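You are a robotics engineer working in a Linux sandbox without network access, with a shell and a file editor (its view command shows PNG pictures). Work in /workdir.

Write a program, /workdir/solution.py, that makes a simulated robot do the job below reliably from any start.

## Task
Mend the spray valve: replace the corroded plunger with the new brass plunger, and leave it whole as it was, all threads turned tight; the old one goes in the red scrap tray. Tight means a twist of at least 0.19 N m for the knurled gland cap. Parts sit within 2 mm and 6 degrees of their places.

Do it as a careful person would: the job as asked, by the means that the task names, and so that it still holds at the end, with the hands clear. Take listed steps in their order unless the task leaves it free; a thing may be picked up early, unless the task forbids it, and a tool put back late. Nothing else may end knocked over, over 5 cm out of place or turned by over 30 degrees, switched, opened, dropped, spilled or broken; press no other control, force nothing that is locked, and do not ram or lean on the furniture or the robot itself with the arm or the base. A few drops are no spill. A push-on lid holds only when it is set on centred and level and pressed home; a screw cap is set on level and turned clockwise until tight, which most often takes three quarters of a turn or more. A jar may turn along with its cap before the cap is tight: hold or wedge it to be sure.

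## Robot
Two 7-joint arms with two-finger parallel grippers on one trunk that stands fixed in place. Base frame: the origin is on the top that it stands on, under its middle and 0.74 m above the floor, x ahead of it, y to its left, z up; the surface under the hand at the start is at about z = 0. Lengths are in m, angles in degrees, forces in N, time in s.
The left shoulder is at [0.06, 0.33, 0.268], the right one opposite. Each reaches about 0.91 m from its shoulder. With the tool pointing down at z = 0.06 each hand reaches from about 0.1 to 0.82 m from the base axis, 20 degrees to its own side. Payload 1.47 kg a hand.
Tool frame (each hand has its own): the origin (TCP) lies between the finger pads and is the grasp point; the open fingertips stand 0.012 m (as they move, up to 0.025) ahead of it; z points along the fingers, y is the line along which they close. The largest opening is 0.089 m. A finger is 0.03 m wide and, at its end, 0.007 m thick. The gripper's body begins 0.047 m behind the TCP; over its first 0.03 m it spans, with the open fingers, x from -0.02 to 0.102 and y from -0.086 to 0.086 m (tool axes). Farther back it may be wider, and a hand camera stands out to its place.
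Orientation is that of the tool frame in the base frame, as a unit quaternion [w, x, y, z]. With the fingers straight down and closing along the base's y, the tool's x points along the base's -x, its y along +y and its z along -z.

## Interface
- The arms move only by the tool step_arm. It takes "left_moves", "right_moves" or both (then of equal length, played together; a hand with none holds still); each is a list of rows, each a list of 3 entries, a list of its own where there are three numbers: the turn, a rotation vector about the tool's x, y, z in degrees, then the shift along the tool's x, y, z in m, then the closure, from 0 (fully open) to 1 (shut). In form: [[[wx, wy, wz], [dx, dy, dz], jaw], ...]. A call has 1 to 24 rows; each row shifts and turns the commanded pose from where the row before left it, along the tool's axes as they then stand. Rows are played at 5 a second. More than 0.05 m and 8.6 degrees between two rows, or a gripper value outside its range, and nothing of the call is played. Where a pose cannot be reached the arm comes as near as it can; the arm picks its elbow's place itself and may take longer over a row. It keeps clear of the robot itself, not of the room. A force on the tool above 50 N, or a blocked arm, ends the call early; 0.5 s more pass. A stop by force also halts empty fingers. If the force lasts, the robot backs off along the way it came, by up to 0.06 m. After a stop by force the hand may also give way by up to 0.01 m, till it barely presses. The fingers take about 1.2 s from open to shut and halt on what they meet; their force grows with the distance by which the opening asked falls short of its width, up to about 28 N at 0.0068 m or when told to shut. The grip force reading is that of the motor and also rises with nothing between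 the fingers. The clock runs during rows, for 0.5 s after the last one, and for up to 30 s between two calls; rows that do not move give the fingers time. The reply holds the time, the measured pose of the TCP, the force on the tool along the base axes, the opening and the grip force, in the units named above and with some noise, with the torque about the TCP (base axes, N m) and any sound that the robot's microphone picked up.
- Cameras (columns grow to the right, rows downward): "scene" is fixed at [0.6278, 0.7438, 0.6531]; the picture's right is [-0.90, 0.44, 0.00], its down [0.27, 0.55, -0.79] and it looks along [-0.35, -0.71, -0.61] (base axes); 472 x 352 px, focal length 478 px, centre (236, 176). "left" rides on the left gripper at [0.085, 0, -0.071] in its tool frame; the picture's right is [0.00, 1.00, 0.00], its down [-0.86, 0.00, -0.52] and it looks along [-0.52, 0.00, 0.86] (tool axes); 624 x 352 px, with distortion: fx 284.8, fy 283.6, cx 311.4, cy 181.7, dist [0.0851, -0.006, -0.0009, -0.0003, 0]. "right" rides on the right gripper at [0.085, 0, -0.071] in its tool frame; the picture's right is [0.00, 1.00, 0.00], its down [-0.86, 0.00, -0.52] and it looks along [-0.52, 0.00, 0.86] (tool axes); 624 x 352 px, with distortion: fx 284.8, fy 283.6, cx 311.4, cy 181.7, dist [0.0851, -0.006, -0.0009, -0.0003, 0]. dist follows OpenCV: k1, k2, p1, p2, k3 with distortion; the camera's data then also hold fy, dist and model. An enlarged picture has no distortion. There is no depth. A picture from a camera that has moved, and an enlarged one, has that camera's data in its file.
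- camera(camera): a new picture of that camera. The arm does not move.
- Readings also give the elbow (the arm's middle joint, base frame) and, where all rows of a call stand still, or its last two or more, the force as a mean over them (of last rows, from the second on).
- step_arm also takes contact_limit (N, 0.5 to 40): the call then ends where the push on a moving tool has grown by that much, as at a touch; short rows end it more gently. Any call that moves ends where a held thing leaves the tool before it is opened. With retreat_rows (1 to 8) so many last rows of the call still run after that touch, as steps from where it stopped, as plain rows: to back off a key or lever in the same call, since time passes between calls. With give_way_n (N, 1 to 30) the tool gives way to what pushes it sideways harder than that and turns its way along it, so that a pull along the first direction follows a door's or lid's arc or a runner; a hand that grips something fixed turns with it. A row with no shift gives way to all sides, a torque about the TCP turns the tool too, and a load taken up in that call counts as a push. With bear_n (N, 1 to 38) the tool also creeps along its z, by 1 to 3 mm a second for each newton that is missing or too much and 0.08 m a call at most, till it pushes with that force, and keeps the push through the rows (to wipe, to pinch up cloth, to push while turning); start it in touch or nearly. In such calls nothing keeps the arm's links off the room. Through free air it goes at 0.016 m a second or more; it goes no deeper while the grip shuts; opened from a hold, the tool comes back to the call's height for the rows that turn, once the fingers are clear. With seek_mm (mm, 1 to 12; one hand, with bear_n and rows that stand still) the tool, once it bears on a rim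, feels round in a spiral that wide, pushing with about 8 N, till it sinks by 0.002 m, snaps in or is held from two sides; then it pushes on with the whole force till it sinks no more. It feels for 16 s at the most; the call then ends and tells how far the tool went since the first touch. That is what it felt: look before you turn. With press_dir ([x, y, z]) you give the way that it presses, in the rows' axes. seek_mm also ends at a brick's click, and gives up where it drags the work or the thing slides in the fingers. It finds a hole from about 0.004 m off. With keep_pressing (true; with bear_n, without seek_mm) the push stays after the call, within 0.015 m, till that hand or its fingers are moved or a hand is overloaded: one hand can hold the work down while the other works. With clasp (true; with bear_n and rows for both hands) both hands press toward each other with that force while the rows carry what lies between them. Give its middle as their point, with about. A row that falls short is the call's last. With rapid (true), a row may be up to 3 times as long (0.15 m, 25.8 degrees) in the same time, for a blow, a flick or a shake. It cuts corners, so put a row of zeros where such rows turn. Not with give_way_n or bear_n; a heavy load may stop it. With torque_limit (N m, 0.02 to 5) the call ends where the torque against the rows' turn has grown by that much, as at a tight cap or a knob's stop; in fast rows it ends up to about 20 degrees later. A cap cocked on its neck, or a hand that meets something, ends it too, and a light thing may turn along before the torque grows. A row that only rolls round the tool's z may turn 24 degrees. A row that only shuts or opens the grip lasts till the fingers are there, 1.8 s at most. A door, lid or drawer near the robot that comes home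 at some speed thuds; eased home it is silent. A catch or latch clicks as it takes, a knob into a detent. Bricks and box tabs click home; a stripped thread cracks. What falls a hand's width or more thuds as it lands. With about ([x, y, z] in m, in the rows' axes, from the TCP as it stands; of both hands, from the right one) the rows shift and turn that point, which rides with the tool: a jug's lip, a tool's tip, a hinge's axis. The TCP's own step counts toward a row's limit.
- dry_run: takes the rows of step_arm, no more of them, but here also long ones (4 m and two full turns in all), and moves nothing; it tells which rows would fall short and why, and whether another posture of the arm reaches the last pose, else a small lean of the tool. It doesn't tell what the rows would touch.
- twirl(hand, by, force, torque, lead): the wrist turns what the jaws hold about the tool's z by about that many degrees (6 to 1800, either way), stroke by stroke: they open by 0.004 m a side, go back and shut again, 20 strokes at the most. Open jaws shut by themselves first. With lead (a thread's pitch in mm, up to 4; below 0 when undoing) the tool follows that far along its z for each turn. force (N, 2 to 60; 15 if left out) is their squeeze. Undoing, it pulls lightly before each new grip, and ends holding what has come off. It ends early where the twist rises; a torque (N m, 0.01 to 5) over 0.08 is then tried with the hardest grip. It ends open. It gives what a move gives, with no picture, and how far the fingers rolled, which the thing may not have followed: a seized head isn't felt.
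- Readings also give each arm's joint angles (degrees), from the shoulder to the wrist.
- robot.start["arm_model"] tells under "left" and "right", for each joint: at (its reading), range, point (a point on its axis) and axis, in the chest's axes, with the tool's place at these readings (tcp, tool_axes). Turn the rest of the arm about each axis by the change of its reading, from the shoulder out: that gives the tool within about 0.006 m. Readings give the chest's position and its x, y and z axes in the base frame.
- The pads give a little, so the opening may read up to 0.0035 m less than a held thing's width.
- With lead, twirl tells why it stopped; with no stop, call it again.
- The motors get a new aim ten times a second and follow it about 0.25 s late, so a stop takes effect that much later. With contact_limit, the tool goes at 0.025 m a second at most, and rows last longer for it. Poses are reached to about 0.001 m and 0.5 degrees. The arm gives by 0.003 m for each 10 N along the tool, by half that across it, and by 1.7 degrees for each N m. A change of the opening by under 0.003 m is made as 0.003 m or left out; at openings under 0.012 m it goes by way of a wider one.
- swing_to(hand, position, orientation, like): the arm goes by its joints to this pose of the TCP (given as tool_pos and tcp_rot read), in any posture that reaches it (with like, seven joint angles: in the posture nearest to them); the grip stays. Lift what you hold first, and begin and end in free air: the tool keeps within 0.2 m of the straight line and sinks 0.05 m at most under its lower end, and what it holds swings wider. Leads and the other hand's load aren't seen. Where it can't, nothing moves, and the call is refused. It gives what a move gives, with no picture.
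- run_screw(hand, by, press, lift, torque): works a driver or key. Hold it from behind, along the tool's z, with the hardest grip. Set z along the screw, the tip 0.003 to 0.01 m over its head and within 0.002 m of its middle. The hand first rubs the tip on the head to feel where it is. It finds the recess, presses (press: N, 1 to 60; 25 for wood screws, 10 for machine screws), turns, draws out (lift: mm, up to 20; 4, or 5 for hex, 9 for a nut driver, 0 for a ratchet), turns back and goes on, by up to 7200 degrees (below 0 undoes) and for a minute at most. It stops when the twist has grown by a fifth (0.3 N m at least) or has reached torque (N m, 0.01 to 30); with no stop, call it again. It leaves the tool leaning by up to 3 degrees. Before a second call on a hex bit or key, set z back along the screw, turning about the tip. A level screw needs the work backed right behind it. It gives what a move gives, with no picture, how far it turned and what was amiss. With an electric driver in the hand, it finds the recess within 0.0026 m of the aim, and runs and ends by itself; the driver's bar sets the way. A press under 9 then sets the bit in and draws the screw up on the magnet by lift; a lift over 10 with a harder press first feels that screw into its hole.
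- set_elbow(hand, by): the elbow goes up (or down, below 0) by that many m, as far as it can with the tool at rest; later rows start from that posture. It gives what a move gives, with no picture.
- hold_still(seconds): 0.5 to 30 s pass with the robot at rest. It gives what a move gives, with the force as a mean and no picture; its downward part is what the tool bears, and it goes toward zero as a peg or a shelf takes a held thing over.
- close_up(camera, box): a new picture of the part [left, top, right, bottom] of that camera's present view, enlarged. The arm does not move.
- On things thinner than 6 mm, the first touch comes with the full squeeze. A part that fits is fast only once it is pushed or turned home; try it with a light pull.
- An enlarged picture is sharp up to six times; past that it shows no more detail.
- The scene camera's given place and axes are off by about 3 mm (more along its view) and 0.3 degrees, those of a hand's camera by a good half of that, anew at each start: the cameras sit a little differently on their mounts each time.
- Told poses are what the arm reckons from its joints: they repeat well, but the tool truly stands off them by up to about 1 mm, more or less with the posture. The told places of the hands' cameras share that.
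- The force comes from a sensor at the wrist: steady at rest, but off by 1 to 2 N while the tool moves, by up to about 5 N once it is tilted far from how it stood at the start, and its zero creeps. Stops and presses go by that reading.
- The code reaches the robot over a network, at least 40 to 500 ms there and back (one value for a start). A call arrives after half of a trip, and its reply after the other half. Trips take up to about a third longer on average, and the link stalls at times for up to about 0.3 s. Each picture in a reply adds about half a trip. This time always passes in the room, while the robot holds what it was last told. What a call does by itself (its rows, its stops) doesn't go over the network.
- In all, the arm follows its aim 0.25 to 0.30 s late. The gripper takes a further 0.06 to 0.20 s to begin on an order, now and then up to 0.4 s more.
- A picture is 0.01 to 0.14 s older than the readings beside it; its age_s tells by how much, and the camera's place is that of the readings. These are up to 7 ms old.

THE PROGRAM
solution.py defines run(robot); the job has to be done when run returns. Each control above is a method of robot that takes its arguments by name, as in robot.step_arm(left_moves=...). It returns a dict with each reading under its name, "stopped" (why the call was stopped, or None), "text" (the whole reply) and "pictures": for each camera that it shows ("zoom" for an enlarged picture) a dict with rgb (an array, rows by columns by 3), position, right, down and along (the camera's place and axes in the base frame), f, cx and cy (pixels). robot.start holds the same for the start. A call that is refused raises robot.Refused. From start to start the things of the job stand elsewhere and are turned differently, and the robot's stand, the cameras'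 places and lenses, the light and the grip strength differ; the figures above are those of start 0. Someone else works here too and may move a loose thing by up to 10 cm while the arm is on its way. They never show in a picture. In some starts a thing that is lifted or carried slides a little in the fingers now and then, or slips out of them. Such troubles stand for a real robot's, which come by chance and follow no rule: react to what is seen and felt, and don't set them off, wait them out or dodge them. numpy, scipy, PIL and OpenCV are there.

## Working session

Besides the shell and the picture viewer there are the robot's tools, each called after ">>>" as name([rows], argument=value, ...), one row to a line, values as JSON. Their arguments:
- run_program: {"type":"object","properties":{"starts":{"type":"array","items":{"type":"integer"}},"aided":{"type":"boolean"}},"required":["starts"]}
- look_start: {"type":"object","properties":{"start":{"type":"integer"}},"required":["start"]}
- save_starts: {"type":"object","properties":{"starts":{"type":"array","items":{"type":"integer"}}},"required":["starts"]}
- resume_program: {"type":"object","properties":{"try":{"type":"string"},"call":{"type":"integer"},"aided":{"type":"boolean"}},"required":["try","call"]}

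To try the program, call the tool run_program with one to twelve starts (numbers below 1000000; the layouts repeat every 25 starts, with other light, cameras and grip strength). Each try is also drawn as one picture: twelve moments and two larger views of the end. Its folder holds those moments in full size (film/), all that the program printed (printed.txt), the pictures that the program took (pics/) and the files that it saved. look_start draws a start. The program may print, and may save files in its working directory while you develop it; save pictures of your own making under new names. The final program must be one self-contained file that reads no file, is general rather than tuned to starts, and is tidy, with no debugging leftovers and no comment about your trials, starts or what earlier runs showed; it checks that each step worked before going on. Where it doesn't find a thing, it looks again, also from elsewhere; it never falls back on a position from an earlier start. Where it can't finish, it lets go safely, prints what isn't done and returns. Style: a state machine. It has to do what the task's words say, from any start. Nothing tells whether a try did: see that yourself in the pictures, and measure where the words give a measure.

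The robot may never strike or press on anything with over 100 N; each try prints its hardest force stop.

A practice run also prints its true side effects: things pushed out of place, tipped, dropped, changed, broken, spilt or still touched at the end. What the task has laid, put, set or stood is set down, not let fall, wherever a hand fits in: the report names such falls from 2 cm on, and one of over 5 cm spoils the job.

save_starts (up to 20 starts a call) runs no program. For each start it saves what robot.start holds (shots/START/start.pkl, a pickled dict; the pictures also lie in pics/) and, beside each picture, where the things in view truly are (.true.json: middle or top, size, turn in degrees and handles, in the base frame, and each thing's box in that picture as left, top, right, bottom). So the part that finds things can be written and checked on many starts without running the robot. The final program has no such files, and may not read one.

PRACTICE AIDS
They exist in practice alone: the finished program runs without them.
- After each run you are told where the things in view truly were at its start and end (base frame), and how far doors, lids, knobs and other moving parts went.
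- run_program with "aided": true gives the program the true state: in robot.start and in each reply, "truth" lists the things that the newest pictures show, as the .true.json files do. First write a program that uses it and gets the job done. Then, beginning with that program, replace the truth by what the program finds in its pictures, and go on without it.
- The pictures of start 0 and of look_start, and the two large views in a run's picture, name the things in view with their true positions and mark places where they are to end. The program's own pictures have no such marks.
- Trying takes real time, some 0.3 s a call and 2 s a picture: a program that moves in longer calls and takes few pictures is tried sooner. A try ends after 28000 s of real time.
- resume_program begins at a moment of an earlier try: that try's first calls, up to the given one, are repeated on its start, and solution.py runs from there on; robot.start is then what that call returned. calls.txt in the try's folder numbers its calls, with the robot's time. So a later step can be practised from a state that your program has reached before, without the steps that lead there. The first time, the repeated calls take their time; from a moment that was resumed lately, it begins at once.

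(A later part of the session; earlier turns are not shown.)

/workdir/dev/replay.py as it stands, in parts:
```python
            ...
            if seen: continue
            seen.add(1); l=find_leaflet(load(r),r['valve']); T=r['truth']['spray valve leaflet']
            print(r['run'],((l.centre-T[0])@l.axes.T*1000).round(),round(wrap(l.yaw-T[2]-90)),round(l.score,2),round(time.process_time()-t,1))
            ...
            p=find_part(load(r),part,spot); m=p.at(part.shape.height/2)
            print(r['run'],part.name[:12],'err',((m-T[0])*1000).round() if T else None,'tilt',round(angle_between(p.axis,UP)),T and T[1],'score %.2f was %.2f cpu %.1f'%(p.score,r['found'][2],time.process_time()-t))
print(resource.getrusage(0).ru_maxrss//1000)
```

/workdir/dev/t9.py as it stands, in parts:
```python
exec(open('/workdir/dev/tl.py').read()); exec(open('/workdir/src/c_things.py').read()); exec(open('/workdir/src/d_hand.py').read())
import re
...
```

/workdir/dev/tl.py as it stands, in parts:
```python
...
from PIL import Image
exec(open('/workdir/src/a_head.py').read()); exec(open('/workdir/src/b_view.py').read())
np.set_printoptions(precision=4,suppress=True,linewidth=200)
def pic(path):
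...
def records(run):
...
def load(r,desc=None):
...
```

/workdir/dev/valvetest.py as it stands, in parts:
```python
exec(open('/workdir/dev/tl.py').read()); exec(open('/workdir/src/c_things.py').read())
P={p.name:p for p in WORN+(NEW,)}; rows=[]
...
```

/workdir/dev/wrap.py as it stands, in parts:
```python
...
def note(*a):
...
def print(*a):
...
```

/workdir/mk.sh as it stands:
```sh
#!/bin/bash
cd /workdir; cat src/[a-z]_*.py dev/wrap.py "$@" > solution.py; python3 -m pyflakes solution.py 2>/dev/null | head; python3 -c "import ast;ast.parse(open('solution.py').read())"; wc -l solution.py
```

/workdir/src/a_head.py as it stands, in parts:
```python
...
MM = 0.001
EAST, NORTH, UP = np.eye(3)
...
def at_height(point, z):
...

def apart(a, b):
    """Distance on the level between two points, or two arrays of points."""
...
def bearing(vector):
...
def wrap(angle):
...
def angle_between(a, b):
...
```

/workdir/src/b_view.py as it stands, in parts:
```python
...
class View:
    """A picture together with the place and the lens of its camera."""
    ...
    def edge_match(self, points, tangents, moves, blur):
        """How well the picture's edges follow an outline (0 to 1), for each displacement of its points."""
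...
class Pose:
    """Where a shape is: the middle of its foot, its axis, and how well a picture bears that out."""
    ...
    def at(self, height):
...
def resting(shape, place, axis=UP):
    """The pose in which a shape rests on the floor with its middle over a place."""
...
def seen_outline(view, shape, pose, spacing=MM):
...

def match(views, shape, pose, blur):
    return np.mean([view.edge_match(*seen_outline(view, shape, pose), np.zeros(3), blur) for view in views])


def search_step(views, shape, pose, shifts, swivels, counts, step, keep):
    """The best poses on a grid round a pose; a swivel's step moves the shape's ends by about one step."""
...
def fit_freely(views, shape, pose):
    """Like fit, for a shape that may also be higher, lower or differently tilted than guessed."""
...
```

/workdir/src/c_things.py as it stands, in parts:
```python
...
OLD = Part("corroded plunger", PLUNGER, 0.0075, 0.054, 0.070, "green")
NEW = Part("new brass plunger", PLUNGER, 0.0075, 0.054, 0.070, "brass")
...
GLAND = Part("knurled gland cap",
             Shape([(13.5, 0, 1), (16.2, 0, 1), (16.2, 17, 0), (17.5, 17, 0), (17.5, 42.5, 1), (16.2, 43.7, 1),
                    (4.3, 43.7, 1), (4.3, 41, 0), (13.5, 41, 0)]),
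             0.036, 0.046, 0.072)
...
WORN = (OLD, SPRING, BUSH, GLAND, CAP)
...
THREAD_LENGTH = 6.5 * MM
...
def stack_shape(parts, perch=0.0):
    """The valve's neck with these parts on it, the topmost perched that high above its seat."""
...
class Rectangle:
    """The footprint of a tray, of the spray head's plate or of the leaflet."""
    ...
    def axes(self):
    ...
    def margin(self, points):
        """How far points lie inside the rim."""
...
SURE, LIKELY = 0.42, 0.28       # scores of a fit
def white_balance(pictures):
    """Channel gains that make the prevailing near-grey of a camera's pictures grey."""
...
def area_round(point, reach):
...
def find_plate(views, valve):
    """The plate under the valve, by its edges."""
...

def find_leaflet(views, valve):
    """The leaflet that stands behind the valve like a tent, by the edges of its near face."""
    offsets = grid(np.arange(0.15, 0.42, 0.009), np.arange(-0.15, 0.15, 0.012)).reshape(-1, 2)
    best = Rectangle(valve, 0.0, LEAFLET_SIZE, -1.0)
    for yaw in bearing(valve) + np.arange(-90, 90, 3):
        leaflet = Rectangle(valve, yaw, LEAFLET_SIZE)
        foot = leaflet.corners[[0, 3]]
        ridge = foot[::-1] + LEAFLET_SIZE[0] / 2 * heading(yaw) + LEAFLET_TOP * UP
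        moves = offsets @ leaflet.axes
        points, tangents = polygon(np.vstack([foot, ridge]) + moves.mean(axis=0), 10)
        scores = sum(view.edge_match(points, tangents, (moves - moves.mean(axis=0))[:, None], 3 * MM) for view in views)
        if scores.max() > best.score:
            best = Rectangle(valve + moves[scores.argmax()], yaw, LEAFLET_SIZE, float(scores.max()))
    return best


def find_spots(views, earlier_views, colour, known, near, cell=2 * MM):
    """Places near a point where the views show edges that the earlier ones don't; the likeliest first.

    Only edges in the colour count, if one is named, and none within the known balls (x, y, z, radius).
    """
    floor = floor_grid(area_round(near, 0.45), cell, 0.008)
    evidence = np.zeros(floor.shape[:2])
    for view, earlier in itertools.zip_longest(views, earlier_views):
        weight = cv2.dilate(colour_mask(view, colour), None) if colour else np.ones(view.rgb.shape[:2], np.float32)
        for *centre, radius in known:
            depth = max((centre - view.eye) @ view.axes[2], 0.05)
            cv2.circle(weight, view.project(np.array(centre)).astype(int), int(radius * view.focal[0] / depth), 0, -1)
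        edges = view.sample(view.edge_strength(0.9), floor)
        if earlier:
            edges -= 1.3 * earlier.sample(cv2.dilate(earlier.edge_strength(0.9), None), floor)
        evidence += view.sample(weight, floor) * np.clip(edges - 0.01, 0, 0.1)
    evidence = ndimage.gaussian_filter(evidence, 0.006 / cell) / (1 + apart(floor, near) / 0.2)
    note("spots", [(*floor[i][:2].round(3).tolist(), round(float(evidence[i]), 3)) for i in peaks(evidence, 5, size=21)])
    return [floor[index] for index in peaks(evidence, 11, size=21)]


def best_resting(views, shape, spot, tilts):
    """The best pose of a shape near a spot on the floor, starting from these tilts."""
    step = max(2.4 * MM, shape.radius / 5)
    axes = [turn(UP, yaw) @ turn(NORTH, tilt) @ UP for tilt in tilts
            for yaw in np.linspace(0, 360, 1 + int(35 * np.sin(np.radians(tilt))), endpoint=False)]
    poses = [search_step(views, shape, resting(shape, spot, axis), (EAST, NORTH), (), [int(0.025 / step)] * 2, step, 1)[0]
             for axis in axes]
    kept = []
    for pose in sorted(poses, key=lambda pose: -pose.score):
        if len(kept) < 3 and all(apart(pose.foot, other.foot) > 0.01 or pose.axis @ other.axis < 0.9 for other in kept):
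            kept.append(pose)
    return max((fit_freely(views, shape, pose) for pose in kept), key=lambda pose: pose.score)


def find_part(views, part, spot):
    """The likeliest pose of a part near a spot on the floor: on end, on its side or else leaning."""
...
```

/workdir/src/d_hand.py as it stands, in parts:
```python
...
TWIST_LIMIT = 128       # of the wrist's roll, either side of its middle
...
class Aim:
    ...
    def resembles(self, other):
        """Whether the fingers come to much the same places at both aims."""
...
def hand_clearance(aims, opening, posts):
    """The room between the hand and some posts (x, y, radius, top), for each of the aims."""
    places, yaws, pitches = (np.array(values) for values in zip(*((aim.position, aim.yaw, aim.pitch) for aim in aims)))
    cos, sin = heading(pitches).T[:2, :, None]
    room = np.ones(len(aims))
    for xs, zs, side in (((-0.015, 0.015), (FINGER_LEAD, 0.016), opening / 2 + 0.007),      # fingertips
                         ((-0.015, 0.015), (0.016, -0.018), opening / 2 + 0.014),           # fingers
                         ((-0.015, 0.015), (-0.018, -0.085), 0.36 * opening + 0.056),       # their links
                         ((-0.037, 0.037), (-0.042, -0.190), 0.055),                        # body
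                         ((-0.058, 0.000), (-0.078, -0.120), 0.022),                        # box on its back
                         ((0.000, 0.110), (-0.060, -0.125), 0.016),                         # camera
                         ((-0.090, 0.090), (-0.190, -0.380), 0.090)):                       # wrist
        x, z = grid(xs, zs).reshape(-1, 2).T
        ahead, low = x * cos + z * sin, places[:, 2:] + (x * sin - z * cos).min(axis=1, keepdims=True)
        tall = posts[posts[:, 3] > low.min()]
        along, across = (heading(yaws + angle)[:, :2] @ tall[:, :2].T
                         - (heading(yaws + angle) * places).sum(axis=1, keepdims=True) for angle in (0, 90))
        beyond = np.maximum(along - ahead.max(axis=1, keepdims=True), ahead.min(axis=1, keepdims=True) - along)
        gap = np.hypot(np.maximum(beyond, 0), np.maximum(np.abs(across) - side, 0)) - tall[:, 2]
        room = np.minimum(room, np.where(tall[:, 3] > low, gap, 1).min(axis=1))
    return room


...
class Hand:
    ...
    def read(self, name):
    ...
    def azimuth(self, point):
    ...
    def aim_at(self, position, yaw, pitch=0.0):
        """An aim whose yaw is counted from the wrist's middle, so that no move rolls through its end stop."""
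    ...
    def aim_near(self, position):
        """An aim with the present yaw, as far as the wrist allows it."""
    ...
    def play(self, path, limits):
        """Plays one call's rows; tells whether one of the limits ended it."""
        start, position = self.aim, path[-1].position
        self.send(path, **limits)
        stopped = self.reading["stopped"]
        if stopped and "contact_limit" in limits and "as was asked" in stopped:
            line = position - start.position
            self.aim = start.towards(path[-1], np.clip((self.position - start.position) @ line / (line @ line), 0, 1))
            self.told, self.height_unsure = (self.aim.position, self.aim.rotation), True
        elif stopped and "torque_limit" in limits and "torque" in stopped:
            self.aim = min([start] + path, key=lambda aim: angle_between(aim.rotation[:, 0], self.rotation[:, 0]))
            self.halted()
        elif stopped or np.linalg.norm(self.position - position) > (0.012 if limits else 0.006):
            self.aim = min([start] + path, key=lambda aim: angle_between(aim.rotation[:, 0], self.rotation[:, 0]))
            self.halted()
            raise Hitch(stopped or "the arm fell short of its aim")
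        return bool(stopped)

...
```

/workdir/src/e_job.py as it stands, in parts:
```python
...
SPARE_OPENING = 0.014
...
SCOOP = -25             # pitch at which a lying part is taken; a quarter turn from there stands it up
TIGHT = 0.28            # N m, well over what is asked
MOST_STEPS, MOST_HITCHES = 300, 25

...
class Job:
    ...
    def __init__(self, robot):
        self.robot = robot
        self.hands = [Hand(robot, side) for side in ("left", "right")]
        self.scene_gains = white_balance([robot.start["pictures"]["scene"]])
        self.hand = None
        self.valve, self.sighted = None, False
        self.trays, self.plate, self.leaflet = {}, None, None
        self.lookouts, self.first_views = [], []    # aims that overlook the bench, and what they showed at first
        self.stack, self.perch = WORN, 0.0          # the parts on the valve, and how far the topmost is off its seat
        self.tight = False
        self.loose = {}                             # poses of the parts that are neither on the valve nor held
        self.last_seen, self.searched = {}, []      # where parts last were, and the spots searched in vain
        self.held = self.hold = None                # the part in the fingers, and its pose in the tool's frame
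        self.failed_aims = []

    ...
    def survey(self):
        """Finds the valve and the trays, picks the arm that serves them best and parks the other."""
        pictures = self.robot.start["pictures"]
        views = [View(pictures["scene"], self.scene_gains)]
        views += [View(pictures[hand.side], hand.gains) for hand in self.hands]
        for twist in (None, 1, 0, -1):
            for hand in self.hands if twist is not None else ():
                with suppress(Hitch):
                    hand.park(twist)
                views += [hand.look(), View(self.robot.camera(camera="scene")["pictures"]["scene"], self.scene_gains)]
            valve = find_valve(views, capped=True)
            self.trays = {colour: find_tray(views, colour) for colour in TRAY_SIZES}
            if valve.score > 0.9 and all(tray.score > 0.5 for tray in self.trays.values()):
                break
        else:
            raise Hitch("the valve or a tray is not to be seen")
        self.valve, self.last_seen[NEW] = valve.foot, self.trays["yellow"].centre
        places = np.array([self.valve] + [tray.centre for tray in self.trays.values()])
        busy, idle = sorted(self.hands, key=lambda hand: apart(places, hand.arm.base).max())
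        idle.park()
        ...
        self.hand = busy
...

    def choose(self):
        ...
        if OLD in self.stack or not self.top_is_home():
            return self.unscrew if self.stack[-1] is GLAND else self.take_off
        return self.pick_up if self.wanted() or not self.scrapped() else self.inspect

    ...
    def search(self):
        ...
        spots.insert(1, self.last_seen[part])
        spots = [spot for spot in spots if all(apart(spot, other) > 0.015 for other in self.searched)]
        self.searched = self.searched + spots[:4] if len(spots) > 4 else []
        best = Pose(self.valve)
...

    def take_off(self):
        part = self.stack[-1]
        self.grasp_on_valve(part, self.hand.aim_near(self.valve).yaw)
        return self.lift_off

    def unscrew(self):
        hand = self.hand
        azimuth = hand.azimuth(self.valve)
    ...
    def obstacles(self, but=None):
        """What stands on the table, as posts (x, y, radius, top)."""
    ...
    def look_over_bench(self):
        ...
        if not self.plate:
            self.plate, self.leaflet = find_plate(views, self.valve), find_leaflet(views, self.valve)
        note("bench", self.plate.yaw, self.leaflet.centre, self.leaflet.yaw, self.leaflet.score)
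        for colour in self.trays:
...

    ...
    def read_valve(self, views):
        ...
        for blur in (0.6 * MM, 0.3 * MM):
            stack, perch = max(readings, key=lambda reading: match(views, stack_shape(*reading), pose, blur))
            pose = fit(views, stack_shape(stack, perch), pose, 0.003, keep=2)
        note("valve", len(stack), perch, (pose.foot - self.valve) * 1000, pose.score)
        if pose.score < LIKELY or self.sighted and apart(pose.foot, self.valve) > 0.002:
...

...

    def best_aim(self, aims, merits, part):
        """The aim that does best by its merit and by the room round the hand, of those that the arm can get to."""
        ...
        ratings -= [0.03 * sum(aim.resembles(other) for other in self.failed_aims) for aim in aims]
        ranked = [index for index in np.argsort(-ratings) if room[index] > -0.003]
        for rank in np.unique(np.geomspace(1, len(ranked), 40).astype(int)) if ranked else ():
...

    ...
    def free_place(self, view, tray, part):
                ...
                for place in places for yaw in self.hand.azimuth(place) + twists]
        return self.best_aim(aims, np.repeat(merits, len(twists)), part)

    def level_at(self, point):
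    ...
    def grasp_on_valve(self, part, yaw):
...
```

View /tmp/a.png

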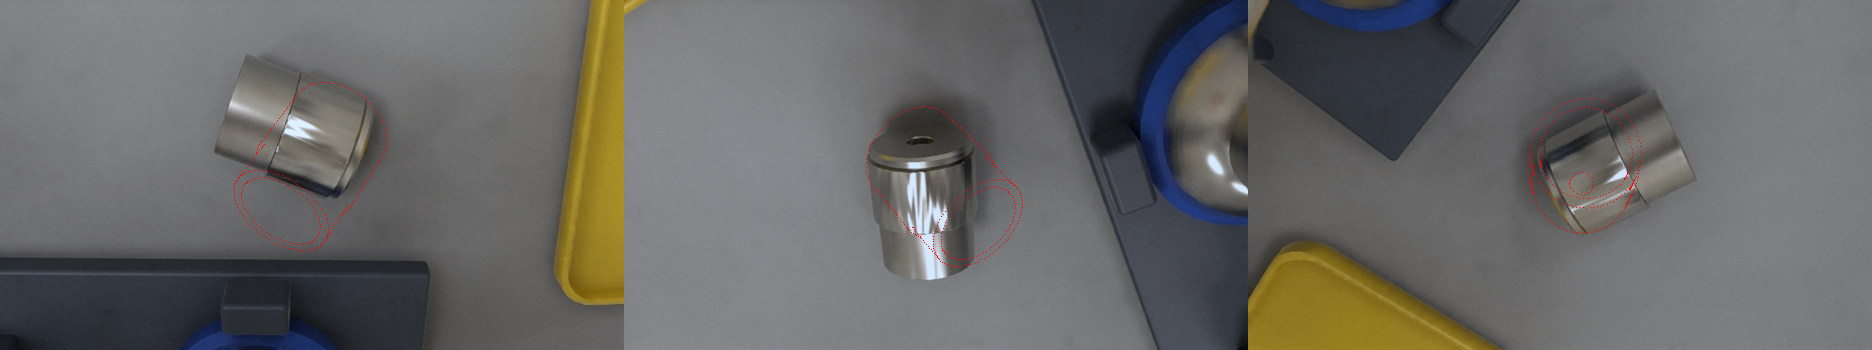

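```bash
cd /workdir && cat > dev/mkset.py <<'E'
exec(open('/workdir/dev/tl.py').read()); exec(open('/workdir/src/c_things.py').read())
S=[]; seen=set()
for run in sorted(glob.glob('/workdir/runs/02[1-9]_*')+glob.glob('/workdir/runs/03*')):
    try: R=records(run.split('/')[-1])
    except Exception: continue
    for r in R:
        if r['name']!='find_part': continue
        T=r['truth'].get(r['part'])
        if not T: continue
        pos=apart(np.array(T[0]),r['args'])<0.024
        key=(r['run'],r['part'],pos,tuple(np.round(np.array(T[0])/0.02)) if pos else tuple(np.round(r['args'][:2]/0.15)),T[1]//20, len(S) if pos and r['found'][2]<0.28 else 0)
        if key in seen or (r['part'].startswith('new') and T[1]==0 and len(S)>10): continue
        seen.add(key); r['pos']=pos; r['T']=T; r['files']={q['pic']:r['files'][q['pic']] for q in r['views']}
        if r['args'][2]==0.01: r['args']=at_height(r['args'],0.004)
        S.append(r)
pickle.dump(S,open('/tmp/set.pkl','wb')); import collections; print(collections.Counter((r['part'],bool(r['pos'])) for r in S))
E
python3 dev/mkset.py; cat > dev/evalset.py <<'E'
exec(open('/workdir/dev/tl.py').read()); src=open('/workdir/src/c_things.py').read()
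for a,b in zip(sys.argv[2::2],sys.argv[3::2]): assert a in src,a; src=src.replace(a,b)
exec(src); S=[r for r in pickle.load(open('/tmp/set.pkl','rb')) if sys.argv[1] in r['part']]; good=[];bad=[];neg=[]; t=time.process_time()
for r in S:
    part=[p for p in WORN+(NEW,) if p.name==r['part']][0]; p=find_part(load(r),part,r['args']); T=r['T']
    e=np.linalg.norm(p.at(part.shape.height/2)-T[0])*1000; tl=angle_between(p.axis,UP); dt=min(abs(tl-T[1]),abs(180-tl-T[1]) if part.reversible else 999)
    if not r['pos']: neg.append(p.score)
    elif e<4 and dt<9: good.append((p.score,e))
    else: bad.append((r['run'][:11],part.name[:7],round(e),round(tl),T[1],round(p.score,2)))
g=np.array(good); print('good',len(g),'scores',np.sort(g[:,0])[:6].round(2),'med %.2f err %.1f'%tuple(np.median(g,0)),'neg',np.sort(neg)[-4:].round(2),'cpu %.1f'%((time.process_time()-t)/len(S))); print('  bad',bad)
E
export OPENBLAS_NUM_THREADS=1; python3 dev/evalset.py knurl & python3 dev/evalset.py knurl "(16.2, 17, 0), (17.5, 17, 0)" "(16.2, 17, 0), (17.5, 17, 1)"; wait; python3 dev/evalset.py knurl "(16.2, 17, 0), (17.5, 17, 0)" "(16.2, 17, 0), (17.5, 17, 1)" "max(2.4 * MM, shape.radius / 5)" "2.4 * MM" & python3 dev/evalset.py knurl "(16.2, 17, 0), (17.5, 17, 0)" "(16.2, 17, 0), (17.5, 17, 1)" "max(2.4 * MM, shape.radius / 5)" "1.6 * MM"; wait
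```

```text
Counter({('knurled gland cap', True): 24, ('knurled gland cap', False): 12, ('new brass plunger', True): 7, ('return spring', True): 5, ('return spring', False): 3, ('gland bush', True): 2, ('corroded plunger', True): 2, ('blue push cap', True): 2, ('corroded plunger', False): 2, ('gland bush', False): 1})
good 23 scores [0.32 0.35 0.36 0.38 0.39 0.39] med 0.45 err 1.2 neg [0.1  0.11 0.12 0.14] cpu 5.1
  bad [('024_start52', 'knurled', 14, 146, 90, 0.07)]
good 22 scores [0.33 0.34 0.35 0.38 0.39 0.39] med 0.44 err 1.2 neg [0.1  0.1  0.11 0.16] cpu 5.4
  bad [('024_start52', 'knurled', 17, 147, 90, 0.07), ('024_start52', 'knurled', 35, 93, 90, 0.11)]
good 24 scores [0.33 0.34 0.35 0.35 0.35 0.38] med 0.43 err 1.2 neg [0.1  0.1  0.1  0.15] cpu 7.4
  bad []
Still running in the background as job /tmp/bash_jobs.1000/e43062b1e58c (pid 30624).
```

```bash
cd /workdir && kill -- -$(cat /tmp/bash_jobs.1000/e43062b1e58c/pid) 2>/dev/null; python3 - <<'E'
def sub(f,a,b,n=1):
    s=open(f).read(); assert s.count(a)>=1,(f,a); open(f,'w').write(s.replace(a,b))
C,D,J='src/c_things.py','src/d_hand.py','src/e_job.py'
sub(C,'''    step = max(2.4 * MM, shape.radius / 5)
''','')
sub(C,'''    poses = [search_step(views, shape, resting(shape, spot, axis), (EAST, NORTH), (), [int(0.025 / step)] * 2, step, 1)[0]
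''','''    poses = [search_step(views, shape, resting(shape, spot, axis), (EAST, NORTH), (), (9, 9), 2.4 * MM, 1)[0]
''')
sub(C,'def find_leaflet(views, valve):','def find_leaflet(views, valve, trays):')
sub(C,'''        if scores.max() > best.score:
            best = Rectangle(valve + moves''','''        for tray in trays:
            scores[leaflet.margin(tray.centre - moves) > -0.05] = -1
        if scores.max() > best.score:
            best = Rectangle(valve + moves''')
sub(J,'''            self.plate, self.leaflet = find_plate(views, self.valve), find_leaflet(views, self.valve)
''','''            self.plate = find_plate(views, self.valve)
            self.leaflet = find_leaflet(views + [self.scene], self.valve, self.trays.values())
''')
sub(J,'''        self.scene_gains = white_balance([robot.start["pictures"]["scene"]])
''','''        self.scene_gains = white_balance([robot.start["pictures"]["scene"]])
        self.scene = View(robot.start["pictures"]["scene"], self.scene_gains)
''')
sub(J,'''        pictures = self.robot.start["pictures"]
        views = [View(pictures["scene"], self.scene_gains)]
        views += [View(pictures[hand.side], hand.gains) for hand in self.hands]
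''','''        views = [self.scene] + [View(hand.first_picture, hand.gains) for hand in self.hands]
''')
sub('src/b_view.py','''def match(views, shape, pose, blur):
    return np.mean([view.edge_match(*seen_outline(view, shape, pose), np.zeros(3), blur) for view in views])
''','''def support(views, shape, pose, blur):
    """How much speaks for a shape at a pose: each bit of its outline counts for it or against it."""
    outlines = [seen_outline(view, shape, pose) for view in views]
    return sum(len(points) * (view.edge_match(points, tangents, 0, blur) - 0.15)
               for view, (points, tangents) in zip(views, outlines))
''')
sub(J,'match(views, stack_shape(*reading), pose, blur)','support(views, stack_shape(*reading), pose, blur)')
sub(J,'''        note("valve", len(stack)''','''        if pose.score < LIKELY and perch > THREAD_LENGTH and len(views) > 1:    # the topmost part may hang aslant
            pose.score = fit_freely(views, stack[-1].shape, Pose(pose.at(stack[-1].seat + perch))).score
        note("valve", len(stack)''')
sub(J,'''            return self.unscrew if self.stack[-1] is GLAND else self.take_off
''','''            return self.unscrew if self.stack[-1] is GLAND and self.perch < 2 * THREAD_LENGTH else self.take_off
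''')
sub(J,'''        self.grasp_on_valve(part, self.hand.aim_near(self.valve).yaw)
        return self.lift_off
''','''        self.grasp_on_valve(part, self.hand.aim_near(self.valve).yaw)
        if self.perch > part.play:
            self.hold.score = 0.0
        return self.lift_off
''')
sub(D,'''        stopped = self.reading["stopped"]
        if stopped and "contact_limit" in limits and "as was asked" in stopped:
''','''        stopped, off = self.reading["stopped"], np.linalg.norm(self.position - position)
        if "contact_limit" in limits and ("as was asked" in stopped if stopped else 0.003 < off < 0.012):
''')
sub(D,'''        elif stopped or np.linalg.norm(self.position - position) > (0.012 if limits else 0.006):''','''        elif stopped or off > 0.006:''')
sub(D,'''                         ((-0.090, 0.090), (-0.190, -0.380), 0.090)):                       # wrist
''','''                         ((-0.085, 0.085), (-0.190, -0.280), 0.085),                        # wrist
                         ((-0.090, 0.090), (-0.280, -0.380), 0.090)):
''')
sub(J,'''        spots = [spot for spot in spots if all(apart(spot, other) > 0.015 for other in self.searched)]
''','''        spots[1:] = [spot for spot in spots[1:] if all(apart(spot, other) > 0.015 for other in self.searched)]
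''')
sub(C,'area_round(near, 0.45)','area_round(near, 0.38)')
s=open(J).read()
a=s.index('    def best_aim('); b=s.index('        ranked = [')
s=s[:a]+'''    def rate(self, aims, part):
        """The room round the hand at each aim, and how well the aim does by that and by the wrist's twist."""
        hand = self.hand
        robot = [(0, 0, 0.08, 1)] + [(*other.arm.base[:2], 0.07, 1) for other in self.hands]
        room = hand_clearance(aims, part.width + SPARE_OPENING, np.vstack([self.obstacles(but=part), robot]))
        twists = np.abs([aim.yaw - hand.azimuth(aim.position) for aim in aims])
        ratings = np.minimum(room, 0.02) + 4 * np.minimum(room - 0.003, 0)
        return room, ratings - 3e-4 * np.maximum(twists - TWIST_LIMIT, 0)

    def best_aim(self, aims, merits, part):
        """The aim that does best by its merit and its rating, of those that the arm can get to."""
        hand = self.hand
        room, ratings = self.rate(aims, part)
        ratings += merits - [2e-5 * abs(aim.yaw - hand.aim.yaw) for aim in aims]
        ratings -= [0.03 * sum(aim.resembles(other) for other in self.failed_aims) for aim in aims]
'''+s[b:]
open(J,'w').write(s)
sub(J,'''        return self.best_aim(aims, np.repeat(merits, len(twists)), part)
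''','''        merits = np.repeat(merits, len(twists))
        if tilt and part is not OLD:    # it will have to be scooped up from there
            head = bearing(rotation @ self.hold.axis)
            scoops = [self.hand.aim_at(aim.position + aim.rotation @ self.hold.foot + 0.02 * UP, aim.yaw + head, SCOOP)
                      for aim in aims]
            merits += self.rate(scoops, part)[1]
        return self.best_aim(aims, merits, part)
''')
sub(J,'MOST_STEPS, MOST_HITCHES = 300, 25','MOST_STEPS, MOST_HITCHES = 160, 20')
E
sed -i 's/l=find_leaflet(load(r),r\[.valve.\]); /pc=pic(run+"\/pics\/000_scene.png"); l=find_leaflet(load(r)[:4]+[View(pc,white_balance([pc]))],r["valve"],[Rectangle(at_height(r["truth"][k][0],0),0,0) for k in r["truth"] if "tray" in k]); /' dev/replay.py; export OPENBLAS_NUM_THREADS=1; python3 dev/evalset.py '' & python3 dev/replay.py '02[34]*' find_leaflet | awk '{printf "%s | ", substr($0,10)}'; wait
```

```text
51 [1. 2.] -1 0.82 2.9 | 52 [ 6. -6.] -2 0.8 2.6 | 53 [ 4. 19.] 0 0.79 2.6 | 54 [-29. -14.] -12 0.82 2.6 | 57 [10. -2.] -4 0.79 2.9 | 58 [-1.  3.] -1 0.77 2.6 | 59 [-2.  3.] 2 0.93 2.2 | 60 [  3. -16.] -5 0.52 2.3 | 61 [7. 4.] -3 0.7 2.3 | 50 [2. 7.] 2 0.74 1.6 | 51 [ 1. 14.] -1 0.86 1.9 | 52 [ 6. -5.] -2 0.77 1.9 | 53 [4. 7.] 0 0.81 1.8 | 54 [2. 2.] 0 0.79 1.7 | 55 [11.  8.] 3 0.67 1.6 | 56 [7. 9.] -1 0.68 1.7 | 57 [10. -2.] -4 0.78 2.0 | 58 [-0.  3.] -1 0.76 1.9 | 59 [-2.  3.] 2 0.87 2.2 | 60 [41. -6.] 1 0.53 2.2 | 61 [7. 4.] -3 0.71 2.0 |  | good 41 scores [0.32 0.34 0.34 0.35 0.36 0.37] med 0.51 err 1.1 neg [0.12 0.12 0.13 0.29] cpu 4.3
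  bad [('024_start51', 'corrode', 57, 3, 0, 0.24)]
```

```bash
cd /workdir && cat > dev/leaf.py <<'E'
exec(open('/workdir/dev/tl.py').read()); src=open('/workdir/src/c_things.py').read()
for a,b in zip(sys.argv[1::2],sys.argv[2::2]): assert a in src,a; src=src.replace(a,b)
exec(src); o=[]; t=time.process_time()
for run in sorted(glob.glob('/workdir/runs/02[345]*')):
    try: r=[r for r in records(run.split('/')[-1]) if r['name']=='find_leaflet'][0]
    except Exception: continue
    pc=pic(run+"/pics/000_scene.png"); T=r['truth']['spray valve leaflet']
    l=find_leaflet(load(r)[:4]+[View(pc,white_balance([pc]))],r["valve"],[Rectangle(at_height(r["truth"][k][0],0),0,0) for k in r["truth"] if "tray" in k])
    o.append((*((l.centre-T[0])@l.axes.T*1000),wrap(l.yaw-T[2]-90),l.score,wrap(T[2]+90-bearing(r['valve'])),*((T[0]-r['valve'])@Rectangle(0,T[2]+90,0).axes.T*1000)))
o=np.array(o); print(sys.argv[1:],'min',o.min(0).round(1),'max',o.max(0).round(1),'cpu %.1f'%((time.process_time()-t)/len(o)))
E
export OPENBLAS_NUM_THREADS=1; python3 dev/leaf.py "3 * MM) for view" "5 * MM) for view" & python3 dev/leaf.py "axis=0), 10)" "axis=0), 20)" "0.42, 0.009" "0.40, 0.006"; wait
```

```text
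['3 * MM) for view', '5 * MM) for view'] min [-31.3 -16.3  -8.6   0.6 -71.5 191.9 -29.7] max [ 40.9   9.3   2.8   1.   30.1 280.3  84.3] cpu 2.1
['axis=0), 10)', 'axis=0), 20)', '0.42, 0.009', '0.40, 0.006'] min [-26.3 -16.6 -11.6   0.6 -71.5 191.9 -29.7] max [ 10.8  16.7   2.8   1.   30.1 280.3  84.3] cpu 4.4
```

```bash
cd /workdir && sed -i 's/np.arange(0.15, 0.42, 0.009), np.arange(-0.15, 0.15, 0.012)/np.arange(0.16, 0.35, 0.006), np.arange(-0.12, 0.121, 0.012)/; s/moves.mean(axis=0), 10)/moves.mean(axis=0), 20)/' src/c_things.py && ./mk.sh dev/inject.py
```

```text
1550 solution.py
```

>>> run_program(starts=[54,58,60,62,63,64,65,66,67,68,69,70], aided=true)

```text
start 54: the program ran to its end; ended at 355 s after 328 calls; force stops 0; side effects: none; picture: runs/025_start54/film.png
truly, at the start (base frame, m): clamped spray head middle [0.404, -0.135, 0.041], turned -99.0 degrees; new brass plunger middle [0.416, 0.086, 0.035], turned -101.0 degrees; blue push cap middle [0.412, -0.085, 0.129], turned -99.0 degrees; knurled gland cap middle [0.412, -0.085, 0.094], turned -99.0 degrees; valve scrap top [0.34, -0.35, 0.004], turned -90.0 degrees; red scrap tray middle [0.34, -0.35, 0.007], turned -90.0 degrees; yellow parts tray middle [0.36, 0.138, 0.007], turned -101.0 degrees; spray valve leaflet middle [0.605, -0.079, 0.133], turned -90.0 degrees
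truly, at the end (base frame, m): clamped spray head middle [0.404, -0.135, 0.041], turned -99.0 degrees; new brass plunger middle [0.416, 0.086, 0.035], turned -101.0 degrees; blue push cap middle [0.286, 0.141, 0.013], turned -50.0 degrees; knurled gland cap middle [0.415, -0.076, 0.112], turned -16.0 degrees; corroded plunger middle [0.413, -0.081, 0.102], turned -100.0 degrees; valve scrap top [0.34, -0.35, 0.004], turned -90.0 degrees; spray valve leaflet middle [0.605, -0.079, 0.133], turned -90.0 degrees; yellow parts tray middle [0.36, 0.138, 0.007], turned -101.0 degrees; red scrap tray middle [0.34, -0.35, 0.007], turned -90.0 degrees
Not done: the new brass plunger is not on the valve; the knurled gland cap is not on the valve; the blue push cap is not on the valve; the corroded plunger is not in the

start 58: the program ran to its end; ended at 588 s after 422 calls; force stops 0; side effects: none; picture: runs/025_start58/film.png
truly, at the start (base frame, m): clamped spray head middle [0.302, 0.154, 0.041], turned -144.0 degrees; new brass plunger middle [0.487, 0.303, 0.035], turned -130.0 degrees; blue push cap middle [0.343, 0.183, 0.129], turned -144.0 degrees; knurled gland cap middle [0.343, 0.183, 0.094], turned -144.0 degrees; valve scrap top [0.17, -0.028, 0.004], turned -135.0 degrees; spray valve leaflet middle [0.57, 0.039, 0.133], turned -127.0 degrees; yellow parts tray middle [0.462, 0.376, 0.007], turned -130.0 degrees
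truly, at the end (base frame, m): clamped spray head middle [0.302, 0.154, 0.041], turned -144.0 degrees; blue push cap middle [0.343, 0.183, 0.129], turned -74.0 degrees; knurled gland cap middle [0.343, 0.183, 0.094], turned -78.0 degrees; corroded plunger middle [0.187, -0.044, 0.035], turned 130.0 degrees; valve scrap top [0.17, -0.028, 0.004], turned -135.0 degrees; red scrap tray middle [0.17, -0.028, 0.007], turned -135.0 degrees; insulating tape middle [0.248, -0.346, 0.01], turned -135.0 degrees; spray valve leaflet middle [0.57, 0.039, 0.133], turned -127.0 degrees
The valve is mended and the corroded plunger is in the scrap tray.

start 60: the program ran to its end; ended at 929 s after 497 calls; force stops 0; side effects: none; picture: runs/025_start60/film.png
truly, at the start (base frame, m): clamped spray head middle [0.353, 0.105, 0.041], turned -128.0 degrees; new brass plunger middle [0.509, 0.289, 0.035], turned -138.0 degrees; blue push cap middle [0.383, 0.145, 0.129], turned -128.0 degrees; knurled gland cap middle [0.383, 0.145, 0.094], turned -128.0 degrees; valve scrap top [0.17, -0.028, 0.004], turned -135.0 degrees; spray valve leaflet middle [0.589, 0.055, 0.133], turned -130.0 degrees; yellow parts tray middle [0.496, 0.364, 0.007], turned -138.0 degrees; red scrap tray middle [0.17, -0.028, 0.007], turned -135.0 degrees
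truly, at the end (base frame, m): clamped spray head middle [0.353, 0.105, 0.041], turned -128.0 degrees; blue push cap middle [0.384, 0.144, 0.129], turned -102.0 degrees; knurled gland cap middle [0.383, 0.145, 0.094], turned 77.0 degrees; corroded plunger middle [0.187, -0.045, 0.035], turned -180.0 degrees; valve scrap top [0.17, -0.028, 0.004], turned -135.0 degrees; red scrap tray middle [0.17, -0.028, 0.007], turned -135.0 degrees; insulating tape middle [0.248, -0.346, 0.01], turned -135.0 degrees; spray valve leaflet middle [0.589, 0.055, 0.133], turned -130.0 degrees
The valve is mended and the corroded plunger is in the scrap tray.

start 62: the program ran to its end; ended at 489 s after 357 calls; force stops 0; side effects: none; picture: runs/025_start62/film.png
truly, at the start (base frame, m): clamped spray head middle [0.276, -0.185, 0.041], turned -60.0 degrees; new brass plunger middle [0.426, 0.087, 0.035], turned -74.0 degrees; blue push cap middle [0.251, -0.141, 0.129], turned -60.0 degrees; knurled gland cap middle [0.251, -0.141, 0.094], turned -60.0 degrees; valve scrap top [0.34, -0.4, 0.004], turned -90.0 degrees; red scrap tray middle [0.34, -0.4, 0.007], turned -90.0 degrees; spray valve leaflet middle [0.609, -0.15, 0.133], turned -90.0 degrees; yellow parts tray middle [0.353, 0.107, 0.007], turned -74.0 degrees; insulating tape middle [0.62, -0.57, 0.01], turned -90.0 degrees
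truly, at the end (base frame, m): clamped spray head middle [0.276, -0.184, 0.041], turned -60.0 degrees; new brass plunger middle [0.251, -0.142, 0.101], turned -73.0 degrees; blue push cap middle [0.251, -0.141, 0.129], turned -34.0 degrees; knurled gland cap middle [0.251, -0.141, 0.094], turned 125.0 degrees; corroded plunger middle [0.339, -0.398, 0.035], turned -118.0 degrees; valve scrap top [0.34, -0.4, 0.004], turned -90.0 degrees; red scrap tray middle [0.34, -0.4, 0.007], turned -90.0 degrees; spray valve leaflet middle [0.609, -0.15, 0.133], turned -90.0 degrees; insulating tape middle [0.62, -0.57, 0.01], turned -90.0 degrees
The valve is mended and the corroded plunger is in the scrap tray.

start 63: the program ran to its end; ended at 818 s after 583 calls; force stops 0; side effects: none; picture: runs/025_start63/film.png
truly, at the start (base frame, m): clamped spray head middle [0.325, 0.104, 0.041], turned 161.0 degrees; new brass plunger middle [0.501, 0.27, 0.035], turned -131.0 degrees; blue push cap middle [0.373, 0.088, 0.129], turned 161.0 degrees; knurled gland cap middle [0.373, 0.088, 0.094], turned 161.0 degrees; valve scrap top [0.17, -0.028, 0.004], turned -135.0 degrees; yellow parts tray middle [0.478, 0.343, 0.007], turned -131.0 degrees; spray valve leaflet middle [0.542, -0.021, 0.133], turned -135.0 degrees; red scrap tray middle [0.17, -0.028, 0.007], turned -135.0 degrees
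truly, at the end (base frame, m): clamped spray head middle [0.325, 0.104, 0.041], turned 161.0 degrees; blue push cap middle [0.373, 0.087, 0.129], turned -128.0 degrees; knurled gland cap middle [0.373, 0.088, 0.094], turned -133.0 degrees; corroded plunger middle [0.186, -0.044, 0.035], turned 107.0 degrees; valve scrap top [0.17, -0.028, 0.004], turned -135.0 degrees; red scrap tray middle [0.17, -0.028, 0.007], turned -135.0 degrees; spray valve leaflet middle [0.542, -0.021, 0.133], turned -135.0 degrees; insulating tape middle [0.247, -0.346, 0.01], turned -135.0 degrees
The valve is mended and the corroded plunger is in the scrap tray.

start 64: the program ran to its end; ended at 721 s after 440 calls; force stops 0; side effects: none; picture: runs/025_start64/film.png
truly, at the start (base frame, m): clamped spray head middle [0.184, 0.11, 0.041], turned -117.0 degrees; new brass plunger middle [0.4, 0.195, 0.035], turned -136.0 degrees; blue push cap middle [0.207, 0.155, 0.129], turned -117.0 degrees; knurled gland cap middle [0.207, 0.155, 0.094], turned -117.0 degrees; valve scrap top [0.099, -0.099, 0.004], turned -135.0 degrees; spray valve leaflet middle [0.502, 0.009, 0.133], turned -142.0 degrees; yellow parts tray middle [0.384, 0.269, 0.007], turned -136.0 degrees
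truly, at the end (base frame, m): clamped spray head middle [0.184, 0.11, 0.041], turned -117.0 degrees; new brass plunger middle [0.207, 0.155, 0.101], turned -136.0 degrees; return spring middle [0.207, 0.155, 0.091], turned -114.0 degrees; gland bush middle [0.207, 0.155, 0.107], turned -121.0 degrees; blue push cap middle [0.207, 0.155, 0.129], turned -40.0 degrees; knurled gland cap middle [0.207, 0.155, 0.094], turned -174.0 degrees; corroded plunger middle [0.15, -0.117, 0.035], turned -110.0 degrees; valve scrap top [0.099, -0.099, 0.004], turned -135.0 degrees; red scrap tray middle [0.099, -0.099, 0.007], turned -135.0 degrees; insulating tape middle [0.177, -0.417, 0.01], turned -135.0 degrees; spray valve leaflet middle [0.502, 0.009, 0.133], turned -142.0 degrees
The valve is mended and the corroded plunger is in the scrap tray.

start 65: the program ran to its end; ended at 599 s after 394 calls; force stops 0; side effects: none; picture: runs/025_start65/film.png
truly, at the start (base frame, m): clamped spray head middle [0.24, 0.182, 0.041], turned -125.0 degrees; new brass plunger middle [0.342, 0.433, 0.035], turned -85.0 degrees; blue push cap middle [0.268, 0.223, 0.129], turned -125.0 degrees; knurled gland cap middle [0.268, 0.223, 0.094], turned -125.0 degrees; valve scrap top [0.29, -0.05, 0.004], turned -90.0 degrees; spray valve leaflet middle [0.535, 0.182, 0.133], turned -85.0 degrees; yellow parts tray middle [0.274, 0.468, 0.007], turned -85.0 degrees; red scrap tray middle [0.29, -0.05, 0.007], turned -90.0 degrees; torch middle [0.58, 0.64, 0.022], turned -70.0 degrees
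truly, at the end (base frame, m): clamped spray head middle [0.24, 0.182, 0.041], turned -125.0 degrees; new brass plunger middle [0.268, 0.223, 0.101], turned -86.0 degrees; return spring middle [0.268, 0.223, 0.091], turned -123.0 degrees; gland bush middle [0.269, 0.223, 0.107], turned -173.0 degrees; blue push cap middle [0.268, 0.223, 0.129], turned -106.0 degrees; knurled gland cap middle [0.268, 0.223, 0.094], turned 158.0 degrees; corroded plunger middle [0.291, -0.05, 0.035], turned -125.0 degrees; valve scrap top [0.29, -0.05, 0.004], turned -90.0 degrees; red scrap tray middle [0.29, -0.05, 0.007], turned -90.0 degrees; spray valve leaflet middle [0.535, 0.182, 0.133], turned -85.0 degrees; insulating tape middle [0.57, -0.22, 0.01], turned -90.0 degrees
The valve is mended and the corroded plunger is in the scrap tray.

start 66: the program ran to its end; ended at 1018 s after 618 calls; force stops 0; side effects: none; picture: runs/025_start66/film.png
truly, at the start (base frame, m): clamped spray head middle [0.321, -0.181, 0.041], turned -59.0 degrees; new brass plunger middle [0.436, 0.096, 0.035], turned -81.0 degrees; blue push cap middle [0.295, -0.139, 0.129], turned -59.0 degrees; knurled gland cap middle [0.295, -0.139, 0.094], turned -59.0 degrees; valve scrap top [0.34, -0.4, 0.004], turned -90.0 degrees; spray valve leaflet middle [0.609, -0.15, 0.133], turned -90.0 degrees; yellow parts tray middle [0.366, 0.125, 0.007], turned -81.0 degrees; red scrap tray middle [0.34, -0.4, 0.007], turned -90.0 degrees
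truly, at the end (base frame, m): clamped spray head middle [0.321, -0.181, 0.041], turned -59.0 degrees; new brass plunger middle [0.295, -0.139, 0.101], turned -79.0 degrees; blue push cap middle [0.295, -0.139, 0.129], turned -64.0 degrees; knurled gland cap middle [0.295, -0.139, 0.094], turned 49.0 degrees; corroded plunger middle [0.339, -0.4, 0.035], turned -112.0 degrees; valve scrap top [0.34, -0.4, 0.004], turned -90.0 degrees; red scrap tray middle [0.34, -0.4, 0.007], turned -90.0 degrees; spray valve leaflet middle [0.609, -0.15, 0.133], turned -90.0 degrees; insulating tape middle [0.62, -0.57, 0.01], turned -90.0 degrees
The valve is mended and the corroded plunger is in the scrap tray.

start 67: the program ran to its end; ended at 433 s after 292 calls; force stops 0; side effects: none; picture: runs/025_start67/film.png
truly, at the start (base frame, m): clamped spray head middle [0.361, -0.194, 0.041], turned -147.0 degrees; new brass plunger middle [0.435, 0.041, 0.035], turned -84.0 degrees; blue push cap middle [0.403, -0.166, 0.129], turned -147.0 degrees; knurled gland cap middle [0.403, -0.166, 0.094], turned -147.0 degrees; valve scrap top [0.34, -0.4, 0.004], turned -90.0 degrees; red scrap tray middle [0.34, -0.4, 0.007], turned -90.0 degrees; insulating tape middle [0.62, -0.57, 0.01], turned -90.0 degrees; yellow parts tray middle [0.366, 0.074, 0.007], turned -84.0 degrees; spray valve leaflet middle [0.609, -0.15, 0.133], turned -90.0 degrees
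truly, at the end (base frame, m): clamped spray head middle [0.361, -0.194, 0.041], turned -147.0 degrees; new brass plunger middle [0.403, -0.166, 0.101], turned -86.0 degrees; blue push cap middle [0.403, -0.166, 0.129], turned -144.0 degrees; knurled gland cap middle [0.403, -0.166, 0.094], turned -46.0 degrees; corroded plunger middle [0.339, -0.399, 0.035], turned 175.0 degrees; valve scrap top [0.34, -0.4, 0.004], turned -90.0 degrees; red scrap tray middle [0.34, -0.4, 0.007], turned -90.0 degrees; spray valve leaflet middle [0.609, -0.15, 0.133], turned -90.0 degrees; insulating tape middle [0.62, -0.57, 0.01], turned -90.0 degrees
The valve is mended and the corroded plunger is in the scrap tray.

start 68: the program ran to its end; ended at 443 s after 349 calls; force stops 0; side effects: none; picture: runs/025_start68/film.png
truly, at the start (base frame, m): clamped spray head middle [0.369, 0.089, 0.041], turned -134.0 degrees; new brass plunger middle [0.518, 0.302, 0.035], turned -118.0 degrees; blue push cap middle [0.403, 0.125, 0.129], turned -134.0 degrees; knurled gland cap middle [0.403, 0.125, 0.094], turned -134.0 degrees; valve scrap top [0.17, -0.028, 0.004], turned -135.0 degrees; yellow parts tray middle [0.479, 0.368, 0.007], turned -118.0 degrees; spray valve leaflet middle [0.566, 0.025, 0.133], turned -137.0 degrees; red scrap tray middle [0.17, -0.028, 0.007], turned -135.0 degrees
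truly, at the end (base frame, m): clamped spray head middle [0.369, 0.089, 0.041], turned -134.0 degrees; new brass plunger middle [0.403, 0.124, 0.101], turned -118.0 degrees; return spring middle [0.404, 0.125, 0.091], turned -140.0 degrees; gland bush middle [0.403, 0.125, 0.107], turned -171.0 degrees; blue push cap middle [0.437, 0.418, 0.013], turned -124.0 degrees; knurled gland cap middle [0.065, 0.059, 0.018], turned -142.0 degrees; corroded plunger middle [0.187, -0.044, 0.035], turned 167.0 degrees; valve scrap top [0.17, -0.028, 0.004], turned -135.0 degrees; spray valve leaflet middle [0.566, 0.025, 0.133], turned -137.0 degrees; yellow parts tray middle [0.479, 0.368, 0.007], turned -118.0 degrees; red scrap tray middle [0.17, -0.028, 0.007], turned -135.0 degrees
Not done: the knurled gland cap is not on the valve; the blue push cap is not on the valve

start 69: the program ran to its end; ended at 543 s after 334 calls; force stops 0; side effects: none; picture: runs/025_start69/film.png
truly, at the start (base frame, m): clamped spray head middle [0.354, 0.115, 0.041], turned -152.0 degrees; new brass plunger middle [0.489, 0.283, 0.035], turned -141.0 degrees; blue push cap middle [0.398, 0.138, 0.129], turned -152.0 degrees; knurled gland cap middle [0.398, 0.138, 0.094], turned -152.0 degrees; valve scrap top [0.17, -0.028, 0.004], turned -135.0 degrees; yellow parts tray middle [0.479, 0.359, 0.007], turned -141.0 degrees; spray valve leaflet middle [0.572, 0.023, 0.133], turned -136.0 degrees; red scrap tray middle [0.17, -0.028, 0.007], turned -135.0 degrees
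truly, at the end (base frame, m): clamped spray head middle [0.354, 0.115, 0.041], turned -152.0 degrees; blue push cap middle [0.398, 0.139, 0.129], turned -146.0 degrees; knurled gland cap middle [0.398, 0.139, 0.094], turned 166.0 degrees; corroded plunger middle [0.186, -0.044, 0.035], turned 115.0 degrees; valve scrap top [0.17, -0.028, 0.004], turned -135.0 degrees; red scrap tray middle [0.17, -0.028, 0.007], turned -135.0 degrees; insulating tape middle [0.248, -0.346, 0.01], turned -135.0 degrees; spray valve leaflet middle [0.572, 0.023, 0.133], turned -136.0 degrees
The valve is mended and the corroded plunger is in the scrap tray.

start 70: the program ran to its end; ended at 523 s after 379 calls; force stops 0; side effects: none; picture: runs/025_start70/film.png
truly, at the start (base frame, m): clamped spray head middle [0.388, -0.242, 0.041], turned -78.0 degrees; new brass plunger middle [0.414, 0.008, 0.035], turned -84.0 degrees; blue push cap middle [0.378, -0.193, 0.129], turned -78.0 degrees; knurled gland cap middle [0.378, -0.193, 0.094], turned -78.0 degrees; valve scrap top [0.34, -0.45, 0.004], turned -90.0 degrees; spray valve leaflet middle [0.584, -0.235, 0.133], turned -90.0 degrees; yellow parts tray middle [0.345, 0.04, 0.007], turned -84.0 degrees; red scrap tray middle [0.34, -0.45, 0.007], turned -90.0 degrees; torch middle [0.63, 0.24, 0.022], turned -70.0 degrees
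truly, at the end (base frame, m): clamped spray head middle [0.388, -0.242, 0.041], turned -78.0 degrees; new brass plunger middle [0.378, -0.193, 0.101], turned -84.0 degrees; blue push cap middle [0.379, -0.193, 0.129], turned -75.0 degrees; knurled gland cap middle [0.378, -0.193, 0.094], turned -12.0 degrees; corroded plunger middle [0.341, -0.449, 0.035], turned -119.0 degrees; valve scrap top [0.34, -0.45, 0.004], turned -90.0 degrees; red scrap tray middle [0.34, -0.45, 0.007], turned -90.0 degrees; spray valve leaflet middle [0.584, -0.235, 0.133], turned -90.0 degrees; insulating tape middle [0.62, -0.62, 0.01], turned -90.0 degrees
The valve is mended and the corroded plunger is in the scrap tray.
```

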